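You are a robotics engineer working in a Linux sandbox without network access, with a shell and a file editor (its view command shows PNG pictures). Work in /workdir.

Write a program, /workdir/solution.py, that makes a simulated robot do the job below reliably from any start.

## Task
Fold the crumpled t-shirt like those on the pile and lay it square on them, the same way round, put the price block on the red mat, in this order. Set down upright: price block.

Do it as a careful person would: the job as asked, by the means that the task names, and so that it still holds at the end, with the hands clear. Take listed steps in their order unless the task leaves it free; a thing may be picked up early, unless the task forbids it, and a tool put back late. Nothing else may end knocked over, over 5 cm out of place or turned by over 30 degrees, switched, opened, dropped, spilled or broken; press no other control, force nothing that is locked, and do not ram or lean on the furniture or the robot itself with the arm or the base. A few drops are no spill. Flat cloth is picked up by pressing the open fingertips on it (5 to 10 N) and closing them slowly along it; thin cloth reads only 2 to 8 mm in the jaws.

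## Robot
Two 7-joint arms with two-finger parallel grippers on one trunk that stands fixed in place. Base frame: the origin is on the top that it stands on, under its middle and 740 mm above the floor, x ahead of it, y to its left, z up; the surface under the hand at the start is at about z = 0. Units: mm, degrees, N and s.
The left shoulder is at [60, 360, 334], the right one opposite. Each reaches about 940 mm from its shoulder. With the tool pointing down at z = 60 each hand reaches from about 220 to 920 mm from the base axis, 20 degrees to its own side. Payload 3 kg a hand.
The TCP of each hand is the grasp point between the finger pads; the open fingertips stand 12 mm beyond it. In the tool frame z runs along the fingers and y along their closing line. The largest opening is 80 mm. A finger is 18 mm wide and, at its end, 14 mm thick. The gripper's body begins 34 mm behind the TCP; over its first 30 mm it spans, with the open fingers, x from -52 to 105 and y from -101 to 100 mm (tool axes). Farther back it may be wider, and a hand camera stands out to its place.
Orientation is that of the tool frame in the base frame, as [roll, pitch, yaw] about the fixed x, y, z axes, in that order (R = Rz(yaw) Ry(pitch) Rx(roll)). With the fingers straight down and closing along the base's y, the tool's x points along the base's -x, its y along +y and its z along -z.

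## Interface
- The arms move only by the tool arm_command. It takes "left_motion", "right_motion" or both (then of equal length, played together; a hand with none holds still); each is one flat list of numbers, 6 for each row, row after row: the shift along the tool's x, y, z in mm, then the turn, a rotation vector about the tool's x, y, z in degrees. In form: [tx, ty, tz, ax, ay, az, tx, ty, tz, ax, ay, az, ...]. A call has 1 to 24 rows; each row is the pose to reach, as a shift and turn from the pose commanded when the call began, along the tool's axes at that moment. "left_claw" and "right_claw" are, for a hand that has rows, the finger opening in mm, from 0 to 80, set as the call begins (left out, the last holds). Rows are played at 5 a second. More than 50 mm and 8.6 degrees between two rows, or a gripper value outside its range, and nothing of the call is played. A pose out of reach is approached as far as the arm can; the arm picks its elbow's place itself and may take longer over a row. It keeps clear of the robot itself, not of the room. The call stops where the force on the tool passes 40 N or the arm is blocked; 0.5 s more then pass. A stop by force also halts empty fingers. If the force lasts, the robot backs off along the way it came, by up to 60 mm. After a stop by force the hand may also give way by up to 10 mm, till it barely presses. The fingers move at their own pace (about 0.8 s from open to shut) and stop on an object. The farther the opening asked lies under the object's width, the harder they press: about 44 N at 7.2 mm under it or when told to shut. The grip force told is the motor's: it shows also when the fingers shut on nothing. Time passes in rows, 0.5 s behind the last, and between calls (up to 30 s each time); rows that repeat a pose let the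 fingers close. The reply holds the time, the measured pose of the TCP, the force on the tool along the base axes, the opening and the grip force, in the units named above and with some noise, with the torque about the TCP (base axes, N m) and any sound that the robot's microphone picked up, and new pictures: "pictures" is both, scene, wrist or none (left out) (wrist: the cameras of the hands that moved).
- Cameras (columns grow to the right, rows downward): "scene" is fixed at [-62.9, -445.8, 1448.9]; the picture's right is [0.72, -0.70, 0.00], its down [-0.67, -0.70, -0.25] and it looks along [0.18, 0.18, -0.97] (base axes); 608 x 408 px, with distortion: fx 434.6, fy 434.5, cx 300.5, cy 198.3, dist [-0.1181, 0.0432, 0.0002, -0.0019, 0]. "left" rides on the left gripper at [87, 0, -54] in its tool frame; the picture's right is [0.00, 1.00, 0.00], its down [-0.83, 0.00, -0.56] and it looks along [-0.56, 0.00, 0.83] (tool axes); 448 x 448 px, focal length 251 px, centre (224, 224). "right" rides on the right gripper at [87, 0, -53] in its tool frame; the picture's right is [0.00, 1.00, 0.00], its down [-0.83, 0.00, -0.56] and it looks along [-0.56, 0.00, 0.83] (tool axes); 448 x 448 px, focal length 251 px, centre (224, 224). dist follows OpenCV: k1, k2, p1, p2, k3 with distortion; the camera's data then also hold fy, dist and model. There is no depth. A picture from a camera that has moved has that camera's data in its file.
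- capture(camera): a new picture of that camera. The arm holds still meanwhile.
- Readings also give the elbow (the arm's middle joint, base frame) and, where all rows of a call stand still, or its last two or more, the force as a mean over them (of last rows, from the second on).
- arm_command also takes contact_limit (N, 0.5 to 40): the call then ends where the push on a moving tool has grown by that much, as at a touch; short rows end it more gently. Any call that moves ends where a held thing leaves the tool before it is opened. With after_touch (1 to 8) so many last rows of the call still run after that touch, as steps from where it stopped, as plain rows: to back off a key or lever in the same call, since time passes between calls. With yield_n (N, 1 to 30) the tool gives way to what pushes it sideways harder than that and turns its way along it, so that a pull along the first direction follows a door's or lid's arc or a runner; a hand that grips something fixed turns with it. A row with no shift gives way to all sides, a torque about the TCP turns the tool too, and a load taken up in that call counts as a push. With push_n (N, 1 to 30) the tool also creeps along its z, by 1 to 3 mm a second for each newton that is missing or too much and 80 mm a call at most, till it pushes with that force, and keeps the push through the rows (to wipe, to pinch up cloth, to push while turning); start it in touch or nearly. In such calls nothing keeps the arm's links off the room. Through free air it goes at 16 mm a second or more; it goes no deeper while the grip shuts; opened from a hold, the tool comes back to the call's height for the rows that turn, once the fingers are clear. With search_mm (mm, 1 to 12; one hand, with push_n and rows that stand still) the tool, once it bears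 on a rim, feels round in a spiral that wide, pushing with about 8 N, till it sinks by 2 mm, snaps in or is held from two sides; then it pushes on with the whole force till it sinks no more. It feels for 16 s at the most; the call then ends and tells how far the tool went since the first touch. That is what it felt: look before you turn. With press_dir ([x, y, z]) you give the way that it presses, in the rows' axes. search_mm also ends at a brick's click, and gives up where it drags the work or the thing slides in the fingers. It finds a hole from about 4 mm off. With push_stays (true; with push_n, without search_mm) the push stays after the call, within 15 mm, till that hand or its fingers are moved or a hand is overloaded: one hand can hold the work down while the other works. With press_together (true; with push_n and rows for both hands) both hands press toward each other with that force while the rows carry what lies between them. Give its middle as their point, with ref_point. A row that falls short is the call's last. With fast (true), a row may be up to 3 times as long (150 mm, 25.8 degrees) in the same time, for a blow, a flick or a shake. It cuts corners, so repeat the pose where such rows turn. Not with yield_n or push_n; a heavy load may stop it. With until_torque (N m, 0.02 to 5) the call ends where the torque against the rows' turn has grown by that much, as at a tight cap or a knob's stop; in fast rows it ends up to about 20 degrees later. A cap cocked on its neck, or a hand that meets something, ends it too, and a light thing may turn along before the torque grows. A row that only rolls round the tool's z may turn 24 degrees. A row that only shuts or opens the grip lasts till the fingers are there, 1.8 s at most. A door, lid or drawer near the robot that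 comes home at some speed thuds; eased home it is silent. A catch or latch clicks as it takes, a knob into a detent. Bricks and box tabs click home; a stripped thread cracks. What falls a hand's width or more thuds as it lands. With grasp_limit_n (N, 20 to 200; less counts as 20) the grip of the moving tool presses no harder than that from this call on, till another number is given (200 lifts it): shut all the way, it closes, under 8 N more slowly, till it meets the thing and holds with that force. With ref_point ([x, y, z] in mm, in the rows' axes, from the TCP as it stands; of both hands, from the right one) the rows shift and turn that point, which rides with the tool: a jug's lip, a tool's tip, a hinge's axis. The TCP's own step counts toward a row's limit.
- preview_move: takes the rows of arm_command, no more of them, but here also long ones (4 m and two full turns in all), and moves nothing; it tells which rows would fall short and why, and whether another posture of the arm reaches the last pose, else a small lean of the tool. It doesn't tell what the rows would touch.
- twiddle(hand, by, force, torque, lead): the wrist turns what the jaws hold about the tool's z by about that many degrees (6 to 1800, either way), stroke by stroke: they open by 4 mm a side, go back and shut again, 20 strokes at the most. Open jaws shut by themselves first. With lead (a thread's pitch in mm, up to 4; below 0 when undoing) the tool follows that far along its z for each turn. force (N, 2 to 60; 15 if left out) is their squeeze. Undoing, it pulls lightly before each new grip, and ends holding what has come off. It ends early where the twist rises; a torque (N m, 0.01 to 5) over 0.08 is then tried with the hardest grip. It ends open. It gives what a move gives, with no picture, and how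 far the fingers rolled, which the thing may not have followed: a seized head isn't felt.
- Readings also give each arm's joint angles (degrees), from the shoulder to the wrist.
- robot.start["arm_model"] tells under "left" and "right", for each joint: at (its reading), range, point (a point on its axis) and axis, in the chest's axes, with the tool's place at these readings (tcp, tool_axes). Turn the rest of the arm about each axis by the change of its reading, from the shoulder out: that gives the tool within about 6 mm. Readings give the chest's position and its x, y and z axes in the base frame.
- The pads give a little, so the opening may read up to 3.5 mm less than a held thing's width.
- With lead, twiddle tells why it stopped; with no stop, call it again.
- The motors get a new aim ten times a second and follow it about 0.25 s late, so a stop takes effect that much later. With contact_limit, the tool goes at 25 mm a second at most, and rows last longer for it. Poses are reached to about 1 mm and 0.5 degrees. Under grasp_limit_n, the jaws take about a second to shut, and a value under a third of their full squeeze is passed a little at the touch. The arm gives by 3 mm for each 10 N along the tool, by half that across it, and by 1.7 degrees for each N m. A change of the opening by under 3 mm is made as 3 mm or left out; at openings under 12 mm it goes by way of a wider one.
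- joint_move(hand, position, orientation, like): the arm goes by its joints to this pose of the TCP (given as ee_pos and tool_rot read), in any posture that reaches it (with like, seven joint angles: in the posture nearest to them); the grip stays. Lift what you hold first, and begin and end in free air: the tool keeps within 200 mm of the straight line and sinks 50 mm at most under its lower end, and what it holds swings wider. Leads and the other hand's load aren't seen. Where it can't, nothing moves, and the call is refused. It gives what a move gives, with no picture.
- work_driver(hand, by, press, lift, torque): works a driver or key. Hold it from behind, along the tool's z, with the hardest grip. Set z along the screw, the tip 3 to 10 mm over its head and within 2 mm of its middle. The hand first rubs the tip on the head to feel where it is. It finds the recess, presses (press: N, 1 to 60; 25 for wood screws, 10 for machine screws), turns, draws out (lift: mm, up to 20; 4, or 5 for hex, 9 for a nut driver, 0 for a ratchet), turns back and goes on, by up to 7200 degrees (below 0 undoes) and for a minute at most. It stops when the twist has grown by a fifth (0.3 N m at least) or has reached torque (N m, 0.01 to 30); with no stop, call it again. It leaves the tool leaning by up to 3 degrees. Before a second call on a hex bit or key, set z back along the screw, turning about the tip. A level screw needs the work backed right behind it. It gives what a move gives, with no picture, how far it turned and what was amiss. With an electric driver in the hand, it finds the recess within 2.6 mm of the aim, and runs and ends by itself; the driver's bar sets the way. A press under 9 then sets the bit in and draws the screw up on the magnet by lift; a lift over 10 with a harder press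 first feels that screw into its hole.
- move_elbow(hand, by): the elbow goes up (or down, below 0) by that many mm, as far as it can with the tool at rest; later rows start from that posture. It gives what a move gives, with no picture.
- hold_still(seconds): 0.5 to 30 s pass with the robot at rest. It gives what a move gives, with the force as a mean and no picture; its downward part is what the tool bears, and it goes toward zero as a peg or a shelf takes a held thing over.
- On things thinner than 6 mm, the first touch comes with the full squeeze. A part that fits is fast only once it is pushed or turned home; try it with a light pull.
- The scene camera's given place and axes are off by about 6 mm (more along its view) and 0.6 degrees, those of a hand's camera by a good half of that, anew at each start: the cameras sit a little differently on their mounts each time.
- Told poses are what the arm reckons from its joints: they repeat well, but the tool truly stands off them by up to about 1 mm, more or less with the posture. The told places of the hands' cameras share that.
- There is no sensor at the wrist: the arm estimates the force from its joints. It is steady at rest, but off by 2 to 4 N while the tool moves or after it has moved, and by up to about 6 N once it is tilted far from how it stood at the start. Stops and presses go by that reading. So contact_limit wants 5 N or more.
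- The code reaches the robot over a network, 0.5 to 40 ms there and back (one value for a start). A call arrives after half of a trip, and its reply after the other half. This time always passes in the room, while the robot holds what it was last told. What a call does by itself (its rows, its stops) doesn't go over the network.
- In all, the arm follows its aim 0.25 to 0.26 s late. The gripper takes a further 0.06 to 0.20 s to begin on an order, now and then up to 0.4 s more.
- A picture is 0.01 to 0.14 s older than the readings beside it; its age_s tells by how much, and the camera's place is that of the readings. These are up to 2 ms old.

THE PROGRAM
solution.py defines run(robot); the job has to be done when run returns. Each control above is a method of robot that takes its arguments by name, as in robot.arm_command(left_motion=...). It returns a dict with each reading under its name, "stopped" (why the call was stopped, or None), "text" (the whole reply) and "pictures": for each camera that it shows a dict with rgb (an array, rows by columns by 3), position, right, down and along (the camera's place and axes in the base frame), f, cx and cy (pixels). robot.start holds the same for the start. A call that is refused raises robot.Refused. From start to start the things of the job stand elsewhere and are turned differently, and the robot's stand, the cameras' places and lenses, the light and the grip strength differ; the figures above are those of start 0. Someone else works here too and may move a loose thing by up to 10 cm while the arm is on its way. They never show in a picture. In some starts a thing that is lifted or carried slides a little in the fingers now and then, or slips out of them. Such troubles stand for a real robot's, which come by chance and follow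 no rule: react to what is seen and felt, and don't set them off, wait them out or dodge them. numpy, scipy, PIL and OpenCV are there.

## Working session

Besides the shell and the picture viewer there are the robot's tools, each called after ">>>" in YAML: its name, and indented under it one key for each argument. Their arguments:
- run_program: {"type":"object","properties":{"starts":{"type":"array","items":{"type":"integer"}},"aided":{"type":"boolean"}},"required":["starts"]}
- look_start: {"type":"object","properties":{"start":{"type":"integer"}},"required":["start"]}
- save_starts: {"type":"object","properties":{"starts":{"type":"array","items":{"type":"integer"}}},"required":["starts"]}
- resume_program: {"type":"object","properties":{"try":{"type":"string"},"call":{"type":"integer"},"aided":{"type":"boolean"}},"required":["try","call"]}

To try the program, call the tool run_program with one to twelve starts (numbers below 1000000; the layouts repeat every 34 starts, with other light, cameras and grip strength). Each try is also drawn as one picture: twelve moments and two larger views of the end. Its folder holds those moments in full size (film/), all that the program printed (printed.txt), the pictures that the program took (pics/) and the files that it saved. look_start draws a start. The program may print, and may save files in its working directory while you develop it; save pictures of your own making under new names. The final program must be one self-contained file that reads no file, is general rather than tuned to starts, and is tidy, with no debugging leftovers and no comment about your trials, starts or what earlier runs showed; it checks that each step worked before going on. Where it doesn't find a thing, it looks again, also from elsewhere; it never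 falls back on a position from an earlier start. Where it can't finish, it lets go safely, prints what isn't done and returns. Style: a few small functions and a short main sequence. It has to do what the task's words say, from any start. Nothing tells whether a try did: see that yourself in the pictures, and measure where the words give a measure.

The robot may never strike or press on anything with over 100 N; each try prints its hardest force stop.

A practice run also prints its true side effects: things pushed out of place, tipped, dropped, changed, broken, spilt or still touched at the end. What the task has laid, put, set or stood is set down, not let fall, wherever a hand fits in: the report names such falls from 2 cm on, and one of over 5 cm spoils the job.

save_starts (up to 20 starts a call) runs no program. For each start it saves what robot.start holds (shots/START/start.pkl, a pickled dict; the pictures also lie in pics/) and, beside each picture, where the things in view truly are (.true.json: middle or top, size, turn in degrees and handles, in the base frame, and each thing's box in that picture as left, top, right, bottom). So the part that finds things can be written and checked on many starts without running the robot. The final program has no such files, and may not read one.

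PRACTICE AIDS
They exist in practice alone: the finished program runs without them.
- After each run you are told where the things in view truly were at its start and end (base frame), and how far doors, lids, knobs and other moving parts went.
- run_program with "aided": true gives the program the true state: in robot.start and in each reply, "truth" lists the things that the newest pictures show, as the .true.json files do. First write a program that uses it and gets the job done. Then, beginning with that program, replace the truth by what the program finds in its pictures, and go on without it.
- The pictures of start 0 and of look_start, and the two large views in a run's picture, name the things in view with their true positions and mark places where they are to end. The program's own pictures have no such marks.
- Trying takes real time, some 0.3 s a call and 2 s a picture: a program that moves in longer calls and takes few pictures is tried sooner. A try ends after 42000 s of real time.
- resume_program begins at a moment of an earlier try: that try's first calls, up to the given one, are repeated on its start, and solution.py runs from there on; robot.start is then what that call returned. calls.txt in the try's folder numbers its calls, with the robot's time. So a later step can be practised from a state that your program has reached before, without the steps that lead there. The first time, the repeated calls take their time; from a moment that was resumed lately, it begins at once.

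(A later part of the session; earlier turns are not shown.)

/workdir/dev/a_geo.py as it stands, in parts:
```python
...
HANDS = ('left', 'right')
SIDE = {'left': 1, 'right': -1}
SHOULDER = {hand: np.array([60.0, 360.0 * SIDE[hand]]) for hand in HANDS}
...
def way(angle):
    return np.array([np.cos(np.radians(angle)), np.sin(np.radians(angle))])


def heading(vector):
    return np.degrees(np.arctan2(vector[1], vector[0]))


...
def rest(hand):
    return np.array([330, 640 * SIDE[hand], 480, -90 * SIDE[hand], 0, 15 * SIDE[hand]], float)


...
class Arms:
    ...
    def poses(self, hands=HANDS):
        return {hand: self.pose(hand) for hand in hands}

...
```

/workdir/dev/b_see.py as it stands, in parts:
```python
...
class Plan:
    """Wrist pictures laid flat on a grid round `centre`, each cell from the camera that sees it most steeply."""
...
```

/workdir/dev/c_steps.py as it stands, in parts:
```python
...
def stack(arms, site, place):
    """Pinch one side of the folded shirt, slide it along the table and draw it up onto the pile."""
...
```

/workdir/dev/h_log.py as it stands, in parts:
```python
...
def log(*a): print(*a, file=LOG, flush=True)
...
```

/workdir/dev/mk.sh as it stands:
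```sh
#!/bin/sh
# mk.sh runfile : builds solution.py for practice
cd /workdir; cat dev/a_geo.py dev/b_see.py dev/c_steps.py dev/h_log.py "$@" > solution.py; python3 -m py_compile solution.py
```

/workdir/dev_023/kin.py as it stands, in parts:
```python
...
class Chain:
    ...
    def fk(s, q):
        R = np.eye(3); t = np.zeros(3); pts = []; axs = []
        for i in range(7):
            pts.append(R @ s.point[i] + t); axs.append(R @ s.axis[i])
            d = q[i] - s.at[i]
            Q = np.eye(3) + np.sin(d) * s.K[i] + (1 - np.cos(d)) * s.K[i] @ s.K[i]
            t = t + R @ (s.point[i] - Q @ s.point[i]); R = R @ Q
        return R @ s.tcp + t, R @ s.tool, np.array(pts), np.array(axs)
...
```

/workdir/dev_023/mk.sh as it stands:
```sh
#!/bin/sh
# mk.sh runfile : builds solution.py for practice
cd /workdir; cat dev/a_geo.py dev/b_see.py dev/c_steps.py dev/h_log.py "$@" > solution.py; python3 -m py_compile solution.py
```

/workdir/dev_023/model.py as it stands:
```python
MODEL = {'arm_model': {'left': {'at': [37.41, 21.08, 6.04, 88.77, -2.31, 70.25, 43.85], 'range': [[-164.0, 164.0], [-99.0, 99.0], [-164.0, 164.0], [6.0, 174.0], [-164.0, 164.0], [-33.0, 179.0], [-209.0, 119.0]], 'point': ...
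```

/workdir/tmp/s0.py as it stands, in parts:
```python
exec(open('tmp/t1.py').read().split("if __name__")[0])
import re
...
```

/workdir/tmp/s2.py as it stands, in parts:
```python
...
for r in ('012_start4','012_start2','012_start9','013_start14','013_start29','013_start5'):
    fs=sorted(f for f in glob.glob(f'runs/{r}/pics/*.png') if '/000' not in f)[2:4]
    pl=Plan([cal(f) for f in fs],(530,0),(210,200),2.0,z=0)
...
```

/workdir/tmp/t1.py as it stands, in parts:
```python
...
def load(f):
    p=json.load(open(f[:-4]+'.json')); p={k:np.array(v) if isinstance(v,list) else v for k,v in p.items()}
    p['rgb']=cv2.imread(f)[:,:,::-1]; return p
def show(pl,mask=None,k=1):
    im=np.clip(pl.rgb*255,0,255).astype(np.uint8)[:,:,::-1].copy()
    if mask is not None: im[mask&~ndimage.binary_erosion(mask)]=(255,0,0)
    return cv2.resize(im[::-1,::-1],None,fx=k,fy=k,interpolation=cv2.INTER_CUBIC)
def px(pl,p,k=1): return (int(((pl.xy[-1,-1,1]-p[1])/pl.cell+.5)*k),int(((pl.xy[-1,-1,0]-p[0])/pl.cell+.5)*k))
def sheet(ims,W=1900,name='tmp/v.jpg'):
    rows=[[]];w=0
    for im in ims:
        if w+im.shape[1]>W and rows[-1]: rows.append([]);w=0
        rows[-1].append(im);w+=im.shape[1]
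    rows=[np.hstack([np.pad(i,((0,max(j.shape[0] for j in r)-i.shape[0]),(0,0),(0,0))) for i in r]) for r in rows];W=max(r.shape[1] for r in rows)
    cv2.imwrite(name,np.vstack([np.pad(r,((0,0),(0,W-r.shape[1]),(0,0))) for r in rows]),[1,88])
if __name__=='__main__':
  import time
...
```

View /workdir/tmp/v.jpg

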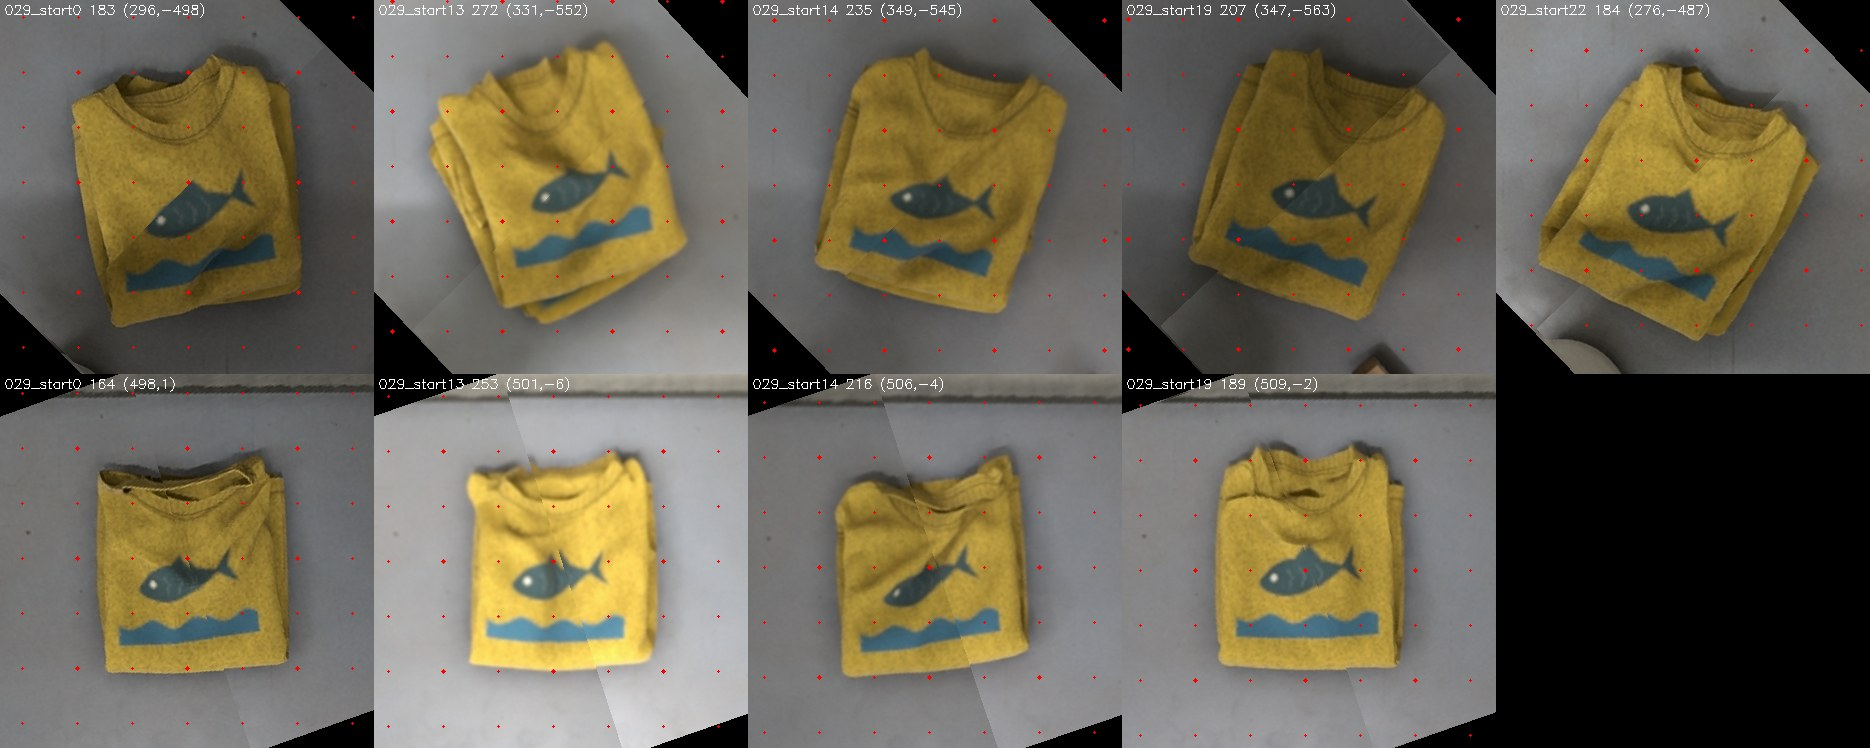

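```bash
cd /workdir && echo == 32; sed -n 18,75p runs/029_start32/log.txt | grep -v shot | cut -c1-190 | head -36; echo == 33; grep -v shot runs/029_start33/log.txt | cut -c1-190 | sed -n 14,46p
```

```text
== 32
21 arm 4  t=23.0 real=68  l(303 188 289) F2 o80.0 j21,154,18 r(330 -640 480) F0 o80.0 j-27,133,-32
lobes [266. 155.] [([155.0, 152.0], 1884, 24.0), ([232.0, 254.0], 688, 16.5), ([362.0, 98.0], 596, 12.0), ([299.0, 244.0], 364, 48.0)]
25 arm 23  t=29.5 real=85  l(330 639 484) F1 o80.0 j-28,132,-33 r(265 154 130) F0 o80.0 j21,126,-12
26 arm 4  t=30.9 real=128  l(330 639 484) F1 o80.0 j-28,132,-33 r(266 156 31) F4 o80.0 j15,123,-20
27 arm 1  t=33.2 real=316  l(330 639 484) F1 o80.0 j-28,132,-33 r(266 156 31) F4 o18.6 j15,123,-20
28 arm 7  t=35.1 real=457  l(330 639 484) F1 o80.0 j-28,132,-33 r(271 3 35) F1 o17.9 j7,150,-12
29 arm 5  t=38.0 real=552  l(330 639 484) F1 o80.0 j-28,132,-33 r(270 3 60) F-1 o80.0 j10,151,-10
30 arm 5  t=39.5 real=576  l(330 639 484) F1 o80.0 j-28,132,-33 r(271 3 141) F0 o80.0 j16,152,0
32 arm 21  t=45.0 real=587  l(282 -47 288) F2 o80.0 j34,127,10 r(331 -641 478) F-1 o80.0 j-32,132,-37
35 arm 4  t=47.1 real=593  l(320 21 290) F1 o80.0 j28,133,10 r(330 -640 479) F0 o80.0 j-32,132,-37
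lobes [262.   8.] [([193.0, 93.0], 3008, 25.5), ([281.0, -102.0], 1080, 12.0), ([309.0, 104.0], 736, 19.5), ([353.0, 33.0], 464, 42.0)]
37 preview left hand would fall short: row 4 (row 4: the arm would meet the other arm; short by 68.0 mm and 17.0 degrees; another posture of the arm reaches the last pose) | right hand would
39 preview left hand would fall short: row 4 (row 4: the arm would meet the other arm; short by 68.0 mm and 17.0 degrees; another posture of the arm reaches the last pose) | right hand would
41 arm 24  t=53.9 real=624 stopped in row 24 (left hand): the arm was blocked (hand on the other  l(392 21 242) F0 o60.0 j-15,154,19 r(413 -25 240) F-1 o60.0 j1,139,18
42 mov 0 hand,by t=54.7 real=626  l(392 22 242) F0 o60.0 j-14,154,17 r(414 -26 240) F-1 o60.0 j1,139,17
44 arm 18  t=59.6 real=639  l(332 640 480) F3 o60.0 j-34,131,-40 r(414 -26 240) F0 o60.0 j1,138,17
45 mov 0 hand,by t=60.4 real=641  l(332 640 480) F2 o60.0 j-34,131,-40 r(414 -25 240) F0 o60.0 j1,138,17
47 arm 18  t=64.7 real=654  l(332 640 480) F2 o60.0 j-34,131,-40 r(329 -640 480) F0 o60.0 j-31,132,-36
48 mov 0 hand,by t=66.0 real=657  l(332 640 480) F2 o60.0 j-18,133,-25 r(329 -640 480) F0 o60.0 j-31,132,-36
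50 arm 4  t=68.1 real=662  l(329 640 481) F2 o60.0 j-18,133,-25 r(329 -640 480) F0 o60.0 j-31,132,-36
51 mov 0 hand,by t=69.5 real=665  l(329 640 481) F3 o60.0 j-18,133,-25 r(329 -639 480) F1 o60.0 j-16,134,-24
53 arm 4  t=70.8 real=668  l(329 640 481) F2 o60.0 j-18,133,-25 r(329 -640 481) F1 o60.0 j-17,134,-24
54 joi 0 hand,position,like,orientation t=72.3 real=671  l(330 640 480) F3 o60.0 j3,135,-9 r(329 -640 481) F1 o60.0 j-17,134,-24
55 joi 0 hand,position,like,orientation t=73.8 real=674  l(330 640 480) F4 o60.0 j3,135,-9 r(330 -640 480) F1 o60.0 j3,135,-9
56 preview left hand would fall short: row 4 (row 4: the arm would meet the other arm; short by 207.0 mm and 7.0 degrees; another posture of the arm reaches the last pose) | right hand would
57 preview left hand would fall short: row 6 (row 6: the arm would meet the other arm; short by 162.0 mm and 20.0 degrees; another posture of the arm reaches the last pose) | right hand woul
58 mov 0 hand,by t=74.7 real=684  l(330 640 480) F3 o60.0 j3,135,-9 r(330 -640 480) F1 o60.0 j3,135,-9
60 arm 4  t=76.0 real=686  l(330 640 480) F3 o60.0 j2,135,-9 r(330 -640 480) F1 o60.0 j3,135,-9
61 mov 0 hand,by t=76.8 real=688  l(330 640 480) F3 o60.0 j2,135,-9 r(330 -640 480) F1 o60.0 j3,135,-9
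63 arm 4  t=78.1 real=692  l(330 640 480) F3 o60.0 j2,135,-9 r(330 -640 480) F1 o60.0 j3,135,-9
64 mov 0 hand,by t=78.9 real=695  l(330 640 480) F3 o60.0 j2,135,-9 r(330 -640 480) F1 o60.0 j3,135,-9
66 arm 4  t=80.2 real=697  l(330 640 480) F3 o60.0 j3,135,-9 r(330 -640 480) F2 o60.0 j3,135,-9
67 mov 0 hand,by t=81.1 real=699  l(330 640 480) F3 o60.0 j3,135,-9 r(330 -640 480) F1 o60.0 j3,135,-9
69 arm 4  t=82.4 real=703  l(330 640 480) F3 o60.0 j3,135,-9 r(330 -640 481) F0 o60.0 j2,135,-9
70 joi 0 hand,position,like,orientation t=83.1 real=704  l(330 640 480) F3 o60.0 j3,135,-9 r(330 -640 481) F0 o60.0 j2,135,-9
71 joi 0 hand,position,like,orientation t=83.8 real=706  l(330 640 480) F3 o60.0 j3,135,-9 r(330 -640 480) F0 o60.0 j3,135,-9
== 33
26 arm 4  t=29.5 real=126  l(305 64 31) F5 o79.9 j13,154,-31 r(330 -640 480) F0 o79.9 j-31,132,-37
27 arm 1  t=32.3 real=333  l(306 64 31) F5 o18.5 j12,154,-32 r(330 -640 480) F0 o79.9 j-31,132,-37
28 arm 3  t=33.5 real=409  l(272 3 36) F2 o18.3 j18,149,-30 r(330 -640 480) F0 o79.9 j-31,132,-37
29 arm 5  t=35.4 real=497  l(271 4 60) F-1 o79.9 j24,151,-24 r(330 -640 480) F0 o79.9 j-31,132,-37
30 arm 5  t=36.9 real=526  l(272 4 142) F0 o79.9 j38,153,2 r(330 -640 480) F0 o79.9 j-31,132,-37
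32 arm 12  t=40.0 real=535  l(282 -49 290) F0 o79.9 j40,126,10 r(330 -640 480) F0 o79.9 j-31,132,-36
35 arm 4  t=41.4 real=539  l(320 22 290) F0 o79.9 j34,133,12 r(330 -640 480) F1 o79.9 j-31,132,-36
lobes [263.   7.] [([192.0, 97.0], 1860, 16.5), ([285.0, -103.0], 1180, 13.5), ([310.0, 102.0], 712, 21.0), ([354.0, 34.0], 476, 39.0)]
37 preview left hand would fall short: row 4 (row 4: the arm would meet the other arm; short by 76.0 mm and 19.0 degrees; another posture of the arm reaches the last pose) | right hand would
39 preview left hand would fall short: row 4 (row 4: the arm would meet the other arm; short by 76.0 mm and 19.0 degrees; another posture of the arm reaches the last pose) | right hand would
41 arm 24  t=48.9 real=571 stopped in row 24 (left hand): the arm was blocked (hand on the other  l(392 20 236) F1 o59.9 j-37,154,9 r(413 -25 236) F0 o60.1 j3,139,19
42 mov 0 hand,by t=49.7 real=574  l(392 20 236) F0 o59.9 j-37,153,8 r(414 -25 237) F0 o60.1 j3,139,18
44 arm 18  t=54.7 real=584  l(334 638 482) F0 o59.9 j-39,130,-47 r(414 -25 237) F0 o60.1 j3,139,18
45 mov 0 hand,by t=55.5 real=586  l(333 639 482) F0 o59.9 j-39,130,-47 r(414 -25 237) F0 o60.1 j3,139,18
47 arm 18  t=59.7 real=595  l(333 639 482) F1 o59.9 j-39,130,-47 r(328 -640 480) F1 o60.1 j-30,133,-35
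48 mov 0 hand,by t=61.4 real=600  l(333 639 481) F1 o59.9 j-18,133,-25 r(329 -640 481) F1 o60.1 j-30,133,-35
50 arm 4  t=63.5 real=608  l(329 640 480) F1 o59.9 j-19,134,-25 r(329 -640 481) F1 o60.1 j-30,133,-35
51 mov 0 hand,by t=64.9 real=611  l(329 640 480) F0 o59.9 j-19,134,-25 r(329 -640 481) F1 o60.1 j-12,134,-20
53 arm 4  t=66.3 real=614  l(329 640 480) F0 o59.9 j-19,134,-25 r(330 -640 480) F1 o60.1 j-12,134,-20
54 joi 0 hand,position,like,orientation t=67.8 real=617  l(330 640 480) F1 o59.9 j3,135,-9 r(330 -640 480) F1 o60.1 j-12,134,-20
55 joi 0 hand,position,like,orientation t=69.1 real=622  l(330 640 480) F1 o59.9 j2,135,-9 r(330 -640 480) F2 o60.1 j2,135,-9
56 preview left hand would fall short: row 4 (row 4: the arm would meet the other arm; short by 206.0 mm and 7.0 degrees; another posture of the arm reaches the last pose) | right hand would
57 preview left hand would fall short: row 6 (row 6: the arm would meet the other arm; short by 183.0 mm and 22.0 degrees; another posture of the arm reaches the last pose) | right hand woul
58 mov 0 hand,by t=70.1 real=631  l(330 640 480) F1 o59.9 j3,135,-9 r(330 -640 480) F2 o60.1 j2,135,-9
60 arm 4  t=71.5 real=636  l(330 640 480) F1 o59.9 j3,135,-9 r(330 -640 480) F2 o60.1 j2,135,-9
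61 mov 0 hand,by t=72.3 real=637  l(330 640 480) F1 o59.9 j3,135,-9 r(330 -640 480) F2 o60.1 j2,135,-9
63 arm 4  t=73.7 real=641  l(330 640 480) F1 o59.9 j3,135,-9 r(330 -640 480) F1 o60.1 j2,135,-9
64 mov 0 hand,by t=74.5 real=642  l(330 640 480) F1 o59.9 j3,135,-9 r(330 -640 480) F1 o60.1 j2,135,-9
66 arm 4  t=75.9 real=647  l(329 640 480) F0 o59.9 j2,134,-9 r(330 -640 480) F1 o60.1 j2,135,-9
67 mov 0 hand,by t=76.7 real=650  l(329 640 480) F0 o59.9 j2,134,-9 r(330 -640 480) F1 o60.1 j2,135,-9
69 arm 4  t=78.1 real=653  l(329 640 480) F0 o59.9 j2,134,-9 r(330 -640 480) F1 o60.1 j3,135,-10
70 joi 0 hand,position,like,orientation t=78.8 real=654  l(330 640 480) F-1 o59.9 j2,135,-9 r(330 -640 480) F1 o60.1 j3,135,-10
71 joi 0 hand,position,like,orientation t=79.6 real=656  l(330 640 480) F-1 o59.9 j2,135,-9 r(330 -640 480) F1 o60.1 j2,135,-9
```

```bash
cd /workdir && echo == 5; grep -v shot runs/029_start5/log.txt | cut -c1-200 | sed -n '14,85p' | grep -v ' mov '
```

```text
== 5
26 arm 4  t=29.9 real=103  l(196 24 31) F3 o80.0 j28,155,-56 r(330 -640 480) F0 o80.0 j-26,133,-31
27 arm 1  t=32.8 real=317  l(196 23 31) F2 o14.7 j28,155,-56 r(330 -640 480) F0 o80.0 j-26,133,-31
28 arm 7  t=34.8 real=466  l(270 3 36) F0 o14.0 j38,147,-54 r(330 -640 480) F-1 o80.0 j-26,133,-31
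29 arm 5  t=37.0 real=560  l(270 4 60) F-1 o80.0 j45,149,-47 r(330 -640 480) F0 o80.0 j-26,133,-31
30 arm 5  t=38.7 real=587  l(269 3 141) F1 o80.0 j93,153,-19 r(330 -640 480) F1 o80.0 j-26,133,-31
32 arm 12  t=41.7 real=595  l(281 -48 290) F-1 o80.0 j114,127,0 r(330 -640 480) F2 o80.0 j-26,133,-31
35 arm 4  t=43.2 real=599  l(320 22 290) F0 o80.0 j117,133,-11 r(330 -640 480) F0 o80.0 j-26,133,-31
lobes [251.   9.] [([176.0, 100.0], 1328, 12.0), ([289.0, -99.0], 1132, 9.0), ([306.0, 105.0], 984, 16.5), ([341.0, 45.0], 308, 46.5)]
37 preview right hand would fall short: row 3, 4, 7 (row 3: the arm would meet the other arm; short by 60.0 mm and 2.0 degrees; no clear posture reaches the last pose from here; it does with the tool 
38 preview left hand would fall short: row 6 (row 6: the arm would meet the other arm; short by 162.0 mm and 21.0 degrees; another posture of the arm reaches the last pose) | right hand would fall sho
41 arm 18  t=48.5 real=622  l(307 109 120) F-1 o60.0 j94,160,-53 r(288 -101 122) F0 o60.0 j20,166,7
44 arm 4  t=52.9 real=642  l(306 110 20) F0 o60.0 j163,156,55 r(288 -104 19) F0 o60.0 j1,161,-26
45 arm 5 push_n t=54.5 real=678  l(306 109 14) F1 o60.0 j163,155,62 r(289 -103 15) F10 o60.0 j0,160,-26
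46 arm 3  t=55.2 real=694 stopped in row 1 (left hand): the force on the tool passed its limit a l(305 108 15) F1 o20.1 j162,155,61 r(289 -102 16) F2 o17.3 j1,160,-26
47 arm 3  t=56.8 real=734  l(307 108 15) F-1 o3.1 j162,155,61 r(288 -103 18) F0 o2.8 j0,161,-26
48 arm 14  t=60.6 real=812  l(183 235 330) F-1 o3.1 j147,163,-21 r(183 -236 329) F1 o2.8 j11,164,7
49 arm 6 contact_limit t=62.5 real=847 stopped in row 4 (right hand): the force on the tool changed by as muc l(184 257 331) F-1 o3.1 j147,164,-22 r(182 -256 331) F0 o2.8 j8,165,4
50 arm 11  t=65.7 real=921  l(372 212 58) F0 o3.1 j64,157,-70 r(372 -211 59) F1 o2.6 j1,164,-2
51 arm 5  t=67.8 real=962  l(372 212 83) F0 o60.1 j76,159,-61 r(372 -212 83) F0 o59.1 j2,165,0
52 arm 5  t=69.4 real=965  l(371 212 163) F0 o80.0 j108,161,-52 r(372 -210 164) F-1 o80.0 j2,165,1
54 arm 8  t=71.6 real=971  l(258 150 399) F0 o80.0 j150,146,-26 r(258 -150 400) F0 o80.0 j14,148,4
hem [215. -31.] 2.5 319 0.977
59 preview left hand would fall short: row 2 (row 2: the arm would meet the other arm; short by 49.0 mm and 19.0 degrees; another posture of the arm reaches the last pose) | right hand would fall shor
60 preview left hand would fall short: row 5 (row 5: the arm would meet the other arm; short by 103.0 mm and 14.0 degrees; another posture of the arm reaches the last pose) | right hand would fall sho
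63 arm 8  t=76.8 real=991  l(217 111 120) F-1 o40.0 j125,167,-21 r(233 -172 120) F2 o40.0 j10,167,-3
66 arm 4  t=80.2 real=1007  l(217 111 20) F-2 o40.0 j155,164,45 r(233 -172 20) F-1 o40.0 j5,165,-44
67 arm 5 push_n t=81.7 real=1032  l(216 111 15) F10 o39.9 j158,164,48 r(234 -172 16) F7 o39.9 j4,164,-47
68 arm 4  t=83.3 real=1057 stopped in row 4 (right hand): the force on the tool passed its limit  l(237 112 15) F2 o2.8 j154,162,50 r(254 -172 16) F5 o2.2 j3,163,-46
69 arm 3  t=84.4 real=1078  l(236 112 18) F0 o2.8 j153,162,49 r(254 -172 19) F1 o2.2 j4,163,-46
70 arm 18  t=90.3 real=1174  l(526 142 431) F-1 o2.8 j22,113,3 r(527 -143 431) F0 o2.2 j-14,113,-1
71 arm 19  t=94.6 real=1239  l(83 140 46) F1 o2.6 j38,166,35 r(84 -140 43) F1 o2.0 j13,165,42
72 arm 5  t=97.3 real=1260  l(83 140 70) F1 o35.6 j40,167,38 r(85 -140 68) F0 o34.0 j13,167,39
73 arm 5  t=98.9 real=1263  l(117 198 151) F-1 o80.0 j41,169,23 r(118 -198 148) F0 o80.0 j10,170,13
75 arm 9  t=101.3 real=1267  l(258 150 400) F-1 o80.0 j21,147,10 r(259 -148 399) F-1 o80.0 j4,147,-2
flat [48.  3.] 0.5 323 0.992 447.0
  grip 42 136 86
  grip 296 179 86
80 preview left hand would fall short: row 5, 6, 7, 8, 9 (row 5: the arm would meet the other arm; short by 65.0 mm and 2.0 degrees; another posture of the arm reaches the last pose) | right hand woul
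81 preview left hand would fall short: row 7, 10, 14 (row 7: the arm would meet the other arm; short by 78.0 mm and 2.0 degrees; another posture of the arm reaches the last pose) | right hand would fa
82 preview left hand would fall short: row 12 (row 12: the arm would meet the other arm; short by 18.0 mm and 0.0 degrees; another posture of the arm reaches the last pose) | right hand would fall sho
83 preview right hand would fall short: row 7, 8, 9, 14 (row 7: the arm would meet the robot's body; short by 110.0 mm and 0.0 degrees; no clear posture reaches the last pose from here; it does with t
84 preview left hand would fall short: row 8 (row 8: the arm would meet the other arm; short by 24.0 mm and 0.0 degrees; another posture of the arm reaches the last pose) | right hand would fall short
85 preview left hand would fall short: row 7 (row 7: the arm would meet the other arm; short by 78.0 mm and 2.0 degrees; another posture of the arm reaches the last pose) | right hand would fall short
86 preview left hand would fall short: row 11 (row 11: the arm would meet the other arm; short by 25.0 mm and 0.0 degrees; another posture of the arm reaches the last pose) | right hand would fall sho
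87 preview left hand would fall short: row 14 (row 14: the arm would meet the other arm; short by 18.0 mm and 0.0 degrees; another posture of the arm reaches the last pose) | right hand would fall sho
88 preview right hand would fall short: row 4, 5, 6, 7 (row 4: joint 1 at its end (1 is at the shoulder); short by 155.0 mm and 23.0 degrees; another posture of the arm reaches the last pose)
89 preview right hand would fall short: row 8, 9 (row 8: the arm would meet the other arm; short by 41.0 mm and 21.0 degrees; another posture of the arm reaches the last pose)
92 arm 15  t=110.1 real=1317  l(330 639 479) F0 o80.0 j-35,132,-40 r(259 -148 400) F0 o80.0 j4,147,-2
95 arm 15  t=114.5 real=1326  l(330 639 479) F-1 o80.0 j-35,132,-40 r(328 -640 480) F0 o80.0 j-38,131,-45
98 arm 4  t=118.5 real=1333  l(329 641 480) F-1 o80.0 j-3,135,-14 r(328 -640 480) F-1 o80.0 j-38,131,-45
101 arm 4  t=121.5 real=1339  l(329 641 480) F-1 o80.0 j-3,135,-14 r(330 -640 480) F-1 o80.0 j-17,134,-24
102 joi 0 hand,position,like,orientation t=122.5 real=1341  l(330 640 480) F-1 o80.0 j2,135,-9 r(330 -640 480) F-1 o80.0 j-17,134,-24
103 joi 0 hand,position,like,orientation t=124.0 real=1344  l(330 640 480) F-1 o80.0 j2,135,-9 r(330 -640 480) F1 o80.0 j3,135,-9
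104 preview left hand would fall short: row 5, 12 (row 5: the arm would meet the other arm; short by 65.0 mm and 2.0 degrees; another posture of the arm reaches the last pose) | right hand would fall 
105 preview left hand would fall short: row 7, 9, 10, 11 (row 7: the arm would meet the other arm; short by 65.0 mm and 2.0 degrees; another posture of the arm reaches the last pose) | right hand woul
106 preview left hand would fall short: row 8 (row 8: the arm would meet the other arm; short by 34.0 mm and 0.0 degrees; another posture of the arm reaches the last pose) | right hand would fall shor
107 preview left hand would fall short: row 14 (row 14: the arm would meet the other arm; short by 64.0 mm and 1.0 degrees; another posture of the arm reaches the last pose) | right hand would fall sh
108 preview left hand would fall short: row 12 (row 12: the arm would meet the other arm; short by 64.0 mm and 1.0 degrees; another posture of the arm reaches the last pose) | right hand would fall sh
109 preview right hand would fall short: row 7, 10, 14 (row 7: the arm would meet the robot's body; short by 107.0 mm and 0.0 degrees; another posture of the arm reaches the last pose)
110 preview left hand would fall short: row 12 (row 12: the arm would meet the other arm; short by 87.0 mm and 2.0 degrees; another posture of the arm reaches the last pose) | right hand would fall sh
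```

```bash
cd /workdir && grep -v shot runs/029_start33/log.txt | grep -v ' mov ' | cut -c1-200 | tail -22; grep -n -i wall runs/029_start33/calls.txt runs/029_start33/printed.txt | head -3; head -c 600 runs/029_start33/calls.txt
```

```text
119 joi 0 hand,position,like,orientation t=144.2 real=812  l(330 640 480) F1 o79.9 j3,135,-9 r(330 -640 480) F1 o79.9 j-9,134,-19
     ['hardest press of base, trunk or arm so far: 229 N']
120 joi 0 hand,position,like,orientation t=146.2 real=816  l(330 640 480) F1 o79.9 j3,135,-9 r(330 -640 480) F1 o79.9 j2,135,-10
     ['hardest press of base, trunk or arm so far: 229 N']
122 arm 15  t=149.9 real=825 stopped in row 15 (right hand): the arm was blocked (upper arm on some l(281 170 407) F0 o79.9 j39,145,27 r(278 -169 408) F1 o79.9 j39,144,27
     ['the left upper arm leant on something, up to 130 N', 'hardest press of base, trunk or arm so far: 229 N']
125 arm 13  t=156.3 real=841  l(330 641 480) F-1 o79.9 j-28,132,-33 r(277 -170 408) F1 o79.9 j39,144,27
     ['the right upper arm leant on something, up to 20 N', 'hardest press of base, trunk or arm so far: 229 N']
128 arm 14  t=161.3 real=854  l(331 640 480) F0 o79.9 j-28,133,-33 r(328 -639 482) F1 o79.9 j2,135,-10
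     ['hardest press of base, trunk or arm so far: 229 N']
131 arm 4  t=163.8 real=859  l(330 641 480) F1 o79.9 j-17,134,-24 r(328 -639 482) F2 o79.9 j2,135,-10
     ['hardest press of base, trunk or arm so far: 229 N']
134 arm 4  t=166.8 real=865  l(330 641 480) F1 o79.9 j-17,134,-24 r(330 -640 480) F1 o79.9 j2,135,-10
     ['hardest press of base, trunk or arm so far: 229 N']
135 joi 0 hand,position,like,orientation t=168.3 real=868  l(330 640 480) F0 o79.9 j3,135,-9 r(330 -641 480) F2 o79.9 j2,134,-10
     ['hardest press of base, trunk or arm so far: 229 N']
136 joi 0 hand,position,like,orientation t=169.1 real=871  l(330 640 480) F0 o79.9 j3,135,-9 r(330 -640 480) F1 o79.9 j2,134,-10
     ['hardest press of base, trunk or arm so far: 229 N']
137 arm 1  t=169.8 real=872  l(330 640 480) F0 o79.9 j3,135,-9 r(330 -640 480) F1 o79.9 j2,134,-10
     ['hardest press of base, trunk or arm so far: 229 N']
139 arm 4  t=171.2 real=876  l(330 640 480) F0 o79.9 j3,135,-9 r(330 -640 480) F1 o79.9 j2,135,-10
     ['hardest press of base, trunk or arm so far: 229 N']
1 0.1 s preview_move
2 4.7 s arm_command
3 4.7 s capture
4 4.8 s capture
5 4.9 s preview_move
6 8.0 s arm_command
7 9.9 s move_elbow
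8 10.7 s move_elbow
9 10.8 s capture
10 10.8 s capture
11 11.1 s preview_move
12 16.5 s arm_command
13 16.5 s capture
14 16.6 s preview_move
15 17.9 s arm_command
16 18.0 s capture
17 18.8 s preview_move
18 23.0 s arm_command
19 23.1 s capture
20 23.2 s preview_move
21 24.5 s arm_command
22 24.5 s capture
23 25.1 s preview_move
24 25.2 s preview_move
25 28.1 s arm_command
26 29.5 s arm_command
27 32.3 s arm_command
28 33.5 s arm_command
29 35.4 s arm_command
30 3
```

View /workdir/runs/029_start33/film.png

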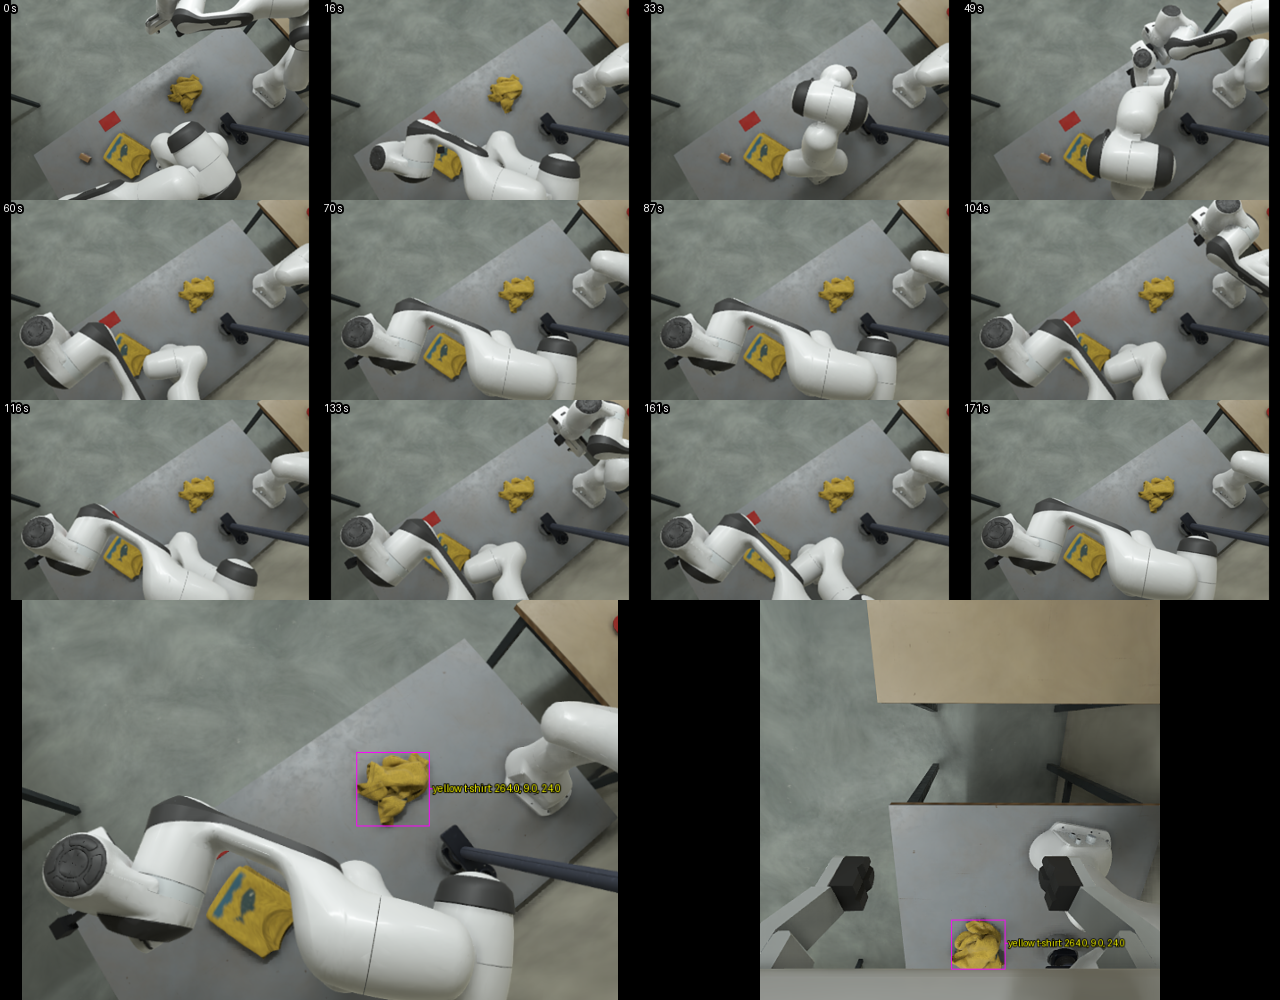

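```bash
cd /workdir && cat > tmp/wall.py <<'E'
exec(open('tmp/t1.py').read().split("if __name__")[0])
ims=[]
for r in sys.argv[1:]:
    fs=[f for f in sorted(glob.glob(f'runs/{r}/pics/*.png')) if '/000_' not in f and 'scene' not in f][:4]
    pl=Plan([load(f) for f in fs],(200,0),(560,1000),cell=3.2,z=0); im=show(pl)
    for x in range(-300,800,100):
        for y in range(-900,1000,100): cv2.circle(im,px(pl,(x,y)),1+(x==0),(0,0,255),-1)
    cv2.putText(im,r,(4,14),0,.5,(255,255,255),1); ims.append(im)
sheet(ims,1920)
E
python3 tmp/wall.py 029_start33 029_start2 028_start20 028_start27 029_start0 028_start12; grep -n -B1 "leant" runs/029_start*/log.txt | cut -c1-260 | head -20
```

```text
runs/029_start33/log.txt-71-90 arm 15  t=98.5 real=706 stopped in row 15 (right hand): the arm was blocked (upper arm on some l(290 167 407) F0 o79.9 j40,143,26 r(291 -169 404) F1 o79.9 j40,144,26
runs/029_start33/log.txt:72:     ['the right upper arm leant on something, up to 118 N', 'hardest press of base, trunk or arm so far: 229 N']
--
runs/029_start33/log.txt-89-106 arm 15  t=125.8 real=771 stopped in row 15 (right hand): the arm was blocked (upper arm on some l(289 167 407) F0 o79.9 j40,143,26 r(290 -168 408) F1 o79.9 j40,143,26
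runs/029_start33/log.txt:90:     ['the left upper arm leant on something, up to 87 N', 'hardest press of base, trunk or arm so far: 229 N']
--
runs/029_start33/log.txt-107-122 arm 15  t=149.9 real=825 stopped in row 15 (right hand): the arm was blocked (upper arm on some l(281 170 407) F0 o79.9 j39,145,27 r(278 -169 408) F1 o79.9 j39,144,27
runs/029_start33/log.txt:108:     ['the left upper arm leant on something, up to 130 N', 'hardest press of base, trunk or arm so far: 229 N']
--
runs/029_start33/log.txt-110-125 arm 13  t=156.3 real=841  l(330 641 480) F-1 o79.9 j-28,132,-33 r(277 -170 408) F1 o79.9 j39,144,27
runs/029_start33/log.txt:111:     ['the right upper arm leant on something, up to 20 N', 'hardest press of base, trunk or arm so far: 229 N']
```

View /workdir/tmp/v.jpg

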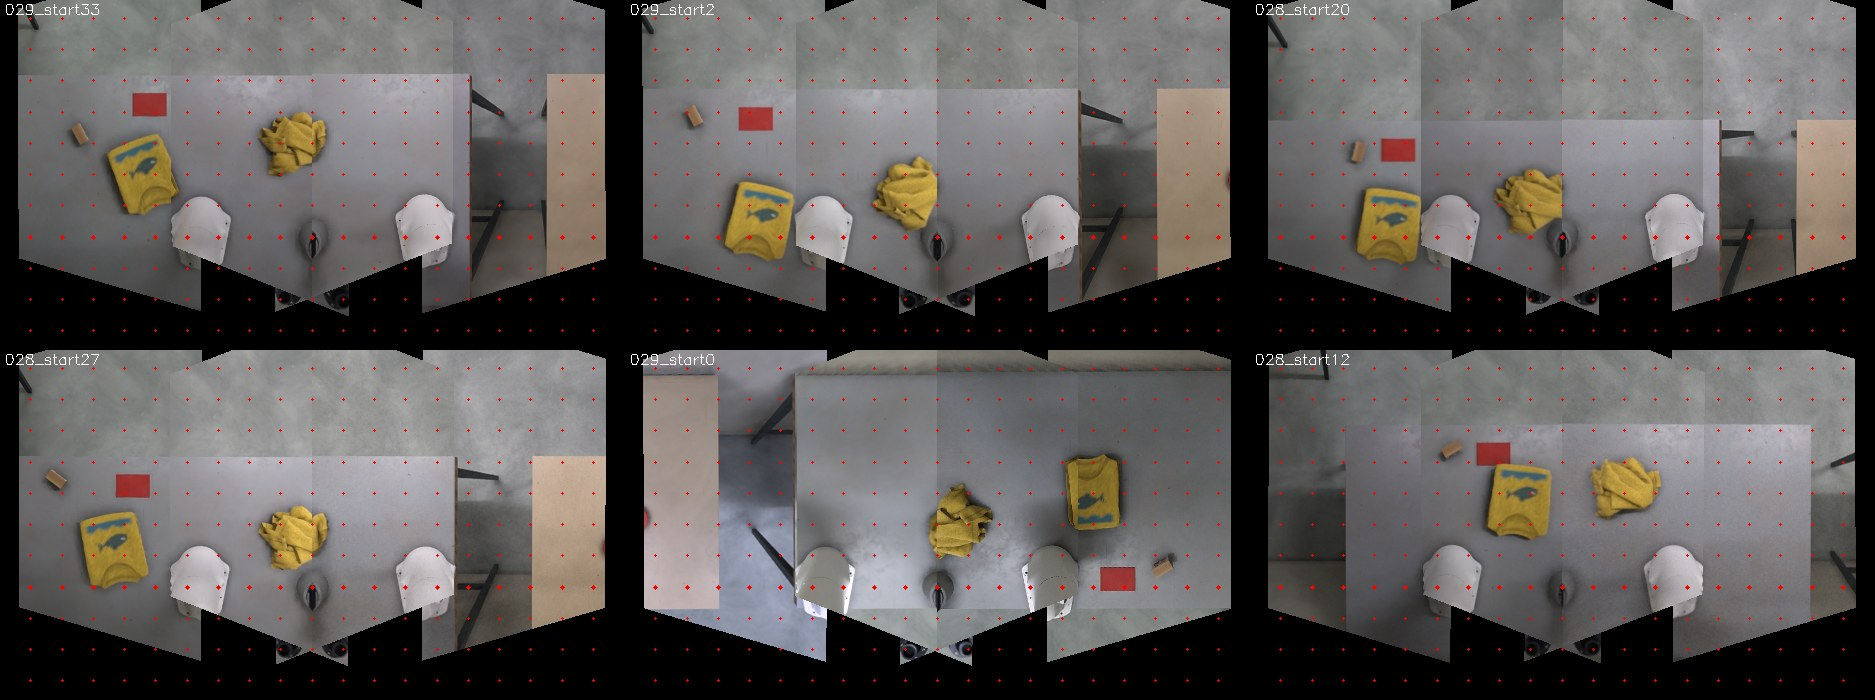

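```bash
cd /workdir && cp -r dev dev_029 && cat > tmp/k1.py <<'E'
exec(open('dev/a_geo.py').read()); exec(open('dev/kin.py').read()); exec(open('dev/model.py').read())
def rotation(pose):
    pose = np.asarray(pose, float)
    upright = Rotation.from_euler('xz', np.stack([180 + 0 * pose[..., 3], 180 + pose[..., 3]], axis=-1), degrees=True)
    return Rotation.from_rotvec(pose[..., [5, 4, 4]] * [1, -1, 0], degrees=True) * upright
UPPER, FORE, KINKS = 326.6, 392.8, (14.6, 12.1)
def skeleton(hand, poses):
    tool = rotation(poses).as_matrix()
    fingers = tool[:, :, 2]
    top = poses[:, :3] - 207 * fingers - np.r_[SHOULDER[hand], 334]
    turn = heading(top.T)
    ahead = np.c_[way(turn).T, 0 * turn]
    pitch = np.degrees(np.arctan2((fingers * ahead).sum(1), -fingers[:, 2]))
    wrist = np.array([norm(top[:, :2], axis=1), top[:, 2]]) - 88 * way(pitch)
    reach = np.clip(norm(wrist, axis=0), 100, 715)
    lift = heading(wrist) + np.degrees(np.arccos((UPPER ** 2 + reach ** 2 - FORE ** 2) / (2 * UPPER * reach)))
    bend = np.degrees(np.arccos((reach ** 2 - UPPER ** 2 - FORE ** 2) / (2 * UPPER * FORE))) + sum(KINKS)
    tilt = 90 - KINKS[0] - lift
    return np.array([-SIDE[hand] * turn, tilt, 0 * turn, bend, 0 * turn, 180 + pitch - tilt - bend, SIDE[hand] * (poses[:, 3] - turn)]).T
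for hand in HANDS:
    c=Chain(MODEL,hand); s=SIDE[hand]
    for p in ([330,640*s,480,-90*s,0,15*s],[290,167*s,407,-90*s,0,8*s],[500,-100*s,20,30,0,0],[100,150*s,20,-90*s,-20,20*s],[300,100*s,20,0,20,20*s]):
        p=np.array(p,float); q=skeleton(hand,p[None])[0]; x,R,pts,ax=c.fk(np.radians(q))
        print(hand,q.round(),(x-p[:3]).round(),np.degrees((Rot.from_matrix(R)*rotation(p).inv()).magnitude()).round(),pts[2].round(),pts[3].round())
# the posture that met the wall
from scipy.optimize import least_squares
c=Chain(MODEL,'left'); p=np.array([290,167,407,-90,0,8.])
def f(v):
    q=np.r_[v[:2],np.radians(40),v[2:]]; x,R,_,_=c.fk(q); return np.r_[(x-p[:3])/300,(Rot.from_matrix(R)*rotation(p).inv()).as_rotvec()]
v=least_squares(f,np.radians([40,-40,143,20,70,-50])).x; q=np.r_[v[:2],np.radians(40),v[2:]]; print(np.degrees(q).round(),c.fk(q)[2].round()[2:4],c.fk(q)[3][3].round(2))
E
python3 tmp/k1.py
```

```text
left [ -40.  -37.    0.  135.    0.   92. -130.] [-27. -76. -34.] 23.0 [-87. 237. 585.] [-37. 279. 635.]
left [ 44. -44.  -0. 146.  -0.  73. -46.] [ 14. -43.  16.] 13.0 [-98. 513. 561.] [-56. 472. 618.]
left [ 46.  43.  -0. 105.  -0.  32.  76.] [ 0. -0.  0.] 0.0 [209. 205. 565.] [251. 161. 509.]
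left [ 69.  12.  -0. 169.  -0. -27. -21.] [ 103. -155.   74.] 53.0 [ 84. 300. 643.] [113. 225. 627.]
left [ 63.  21.  -0. 157.  -0.  -8.  63.] [-54. -99.   6.] 32.0 [113. 258. 628.] [148. 190. 598.]
right [ -40.  -37.   -0.  135.   -0.   92. -130.] [-27.  76. -34.] 23.0 [ -87. -237.  585.] [ -36. -279.  635.]
right [ 44. -44.   0. 146.   0.  73. -46.] [15. 43. 16.] 13.0 [ -98. -513.  561.] [ -56. -471.  618.]
right [ 46.  43.   0. 105.   0.  32.  16.] [0. 0. 0.] 0.0 [ 209. -204.  565.] [ 251. -161.  509.]
right [ 69.  12.   0. 169.   0. -27. -21.] [103. 155.  75.] 53.0 [  83. -300.  643.] [ 113. -225.  627.]
right [ 63.  21.   0. 157.   0.  -8.  63.] [-54.  99.   6.] 32.0 [ 113. -258.  628.] [ 148. -189.  598.]
[-15. -63.  40. 144.  27.  93. -83.] [[-212.  288.  479.]
 [-170.  245.  535.]] [0.09 0.82 0.57]
```

```bash
cd /workdir && cat > dev/r6.py <<'E'
def rotation(pose):
    pose = np.asarray(pose, float)
    upright = Rotation.from_euler('xz', np.stack([180 + 0 * pose[..., 3], 180 + pose[..., 3]], axis=-1), degrees=True)
    return Rotation.from_rotvec(pose[..., [5, 4, 4]] * [1, -1, 0], degrees=True) * upright
UPPER, FORE, KINKS = 326.6, 392.8, (14.6, 12.1)
def skeleton(hand, poses):
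    tool = rotation(poses).as_matrix()
    fingers = tool[:, :, 2]
    top = poses[:, :3] - 207 * fingers - np.r_[SHOULDER[hand], 334]
    turn = heading(top.T)
    ahead = np.c_[way(turn).T, 0 * turn]
    pitch = np.degrees(np.arctan2((fingers * ahead).sum(1), -fingers[:, 2]))
    wrist = np.array([norm(top[:, :2], axis=1), top[:, 2]]) - 88 * way(pitch)
    reach = np.clip(norm(wrist, axis=0), 100, 715)
    lift = heading(wrist) + np.degrees(np.arccos((UPPER ** 2 + reach ** 2 - FORE ** 2) / (2 * UPPER * reach)))
    bend = np.degrees(np.arccos((reach ** 2 - UPPER ** 2 - FORE ** 2) / (2 * UPPER * FORE))) + sum(KINKS)
    tilt = 90 - KINKS[0] - lift
    return np.array([-SIDE[hand] * turn, tilt, 0 * turn, bend, 0 * turn, 180 - pitch - tilt - bend, SIDE[hand] * (poses[:, 3] - turn)]).T
def run(robot):
    t = 0
    for hand, p in (('left', rest('left')), ('right', rest('right')), ('left', [290,167,407,-90,0,8]), ('right', [290,-167,407,90,0,-8]),
                    ('left', [290,-100,407,-90,0,8]), ('left', [290,-40,407,-90,0,0]), ('left', [290,167,407,20,0,0]), ('left', [290,167,407,-240,0,0]),
                    ('right', rest('right')), ('left', [400,-200,150,-90,0,0]), ('left', [0,750,200,90,0,0]), ('left', [230,100,150,0,0,10]), ('left', [200,200,130,-90,-20,20]),
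                    ('left', [180,260,330,-90,-20,20]), ('left', [150,300,330,-90,-25,15]), ('left', [400,360,-20,0,0,0]), ('left', [20,20,300,-90,0,0]),
                    ('left', [400,0,130,-90,0,0]), ('left', [400,0,130,-90,20,0]), ('left', [400,0,130,-90,-20,0]), ('left', [330,200,130,-90,20,20])):
        p = np.array(p, float); q = skeleton(hand, p[None])[0]
        try:
            r = robot.joint_move(hand=hand, position=p[:3].tolist(), orientation=rotation(p).as_euler('xyz', degrees=True).tolist(), like=q.tolist())
            log(hand[0], p.astype(int), 'like', q.astype(int), 'got', np.array(r[hand + '_joint angles']).astype(int), np.round(np.array(r[hand + '_ee_pos']) - p[:3]), 'dt %.1f' % (r['time_s'] - t), r['stopped'],
                [l for l in r['text'].split('\n') if not l.startswith(('left_', 'right_', 'chest', 'time_s', 'stopped', 'left joints', 'right joints', 'stops so far'))]); t = r['time_s']
        except robot.Refused as e:
            log(hand[0], p.astype(int), 'like', q.astype(int), 'REFUSED', str(e)[:200])
E
sed -i 's/\[400,360,-20,0,0,0\]/[400,360,100,0,0,0]/' dev/r6.py; dev/mk.sh dev/r6.py
```

```text
(no output)
```

>>> run_program:
  starts: [33]
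  aided: true

```text
start 33: the program ran to its end; ended at 56 s after 21 calls; force stops 0; side effects: none; picture: runs/030_start33/film.png
truly, at the start (base frame, mm): yellow t-shirt middle [303.0, 66.0, 28.0], its own corners (two of the hem, then the upper outer ends) [[358.0, 30.0, 2.0], [357.0, 122.0, 2.0], [336.0, 157.0, 1.0], [320.0, -26.0, 1.0]], the middle of its top edge [214.0, 116.0, 2.0], 20% lying open; price block middle [331.0, 747.0, 17.0], turned 28.0 degrees; red mat top [425.0, 525.0, 3.0], turned 90.0 degrees; folded yellow t-shirt middle [204.0, 548.0, 31.0], turned 111.0 degrees; folded yellow t-shirt middle [196.0, 540.0, 10.0], turned 109.0 degrees
truly, at the end (base frame, mm): yellow t-shirt middle [303.0, 66.0, 28.0], its own corners (two of the hem, then the upper outer ends) [[358.0, 30.0, 2.0], [357.0, 122.0, 2.0], [336.0, 157.0, 1.0], [320.0, -26.0, 1.0]], the middle of its top edge [214.0, 116.0, 2.0], 20% lying open; price block middle [331.0, 747.0, 17.0], turned 28.0 degrees; red mat top [425.0, 525.0, 3.0], turned 90.0 degrees
```

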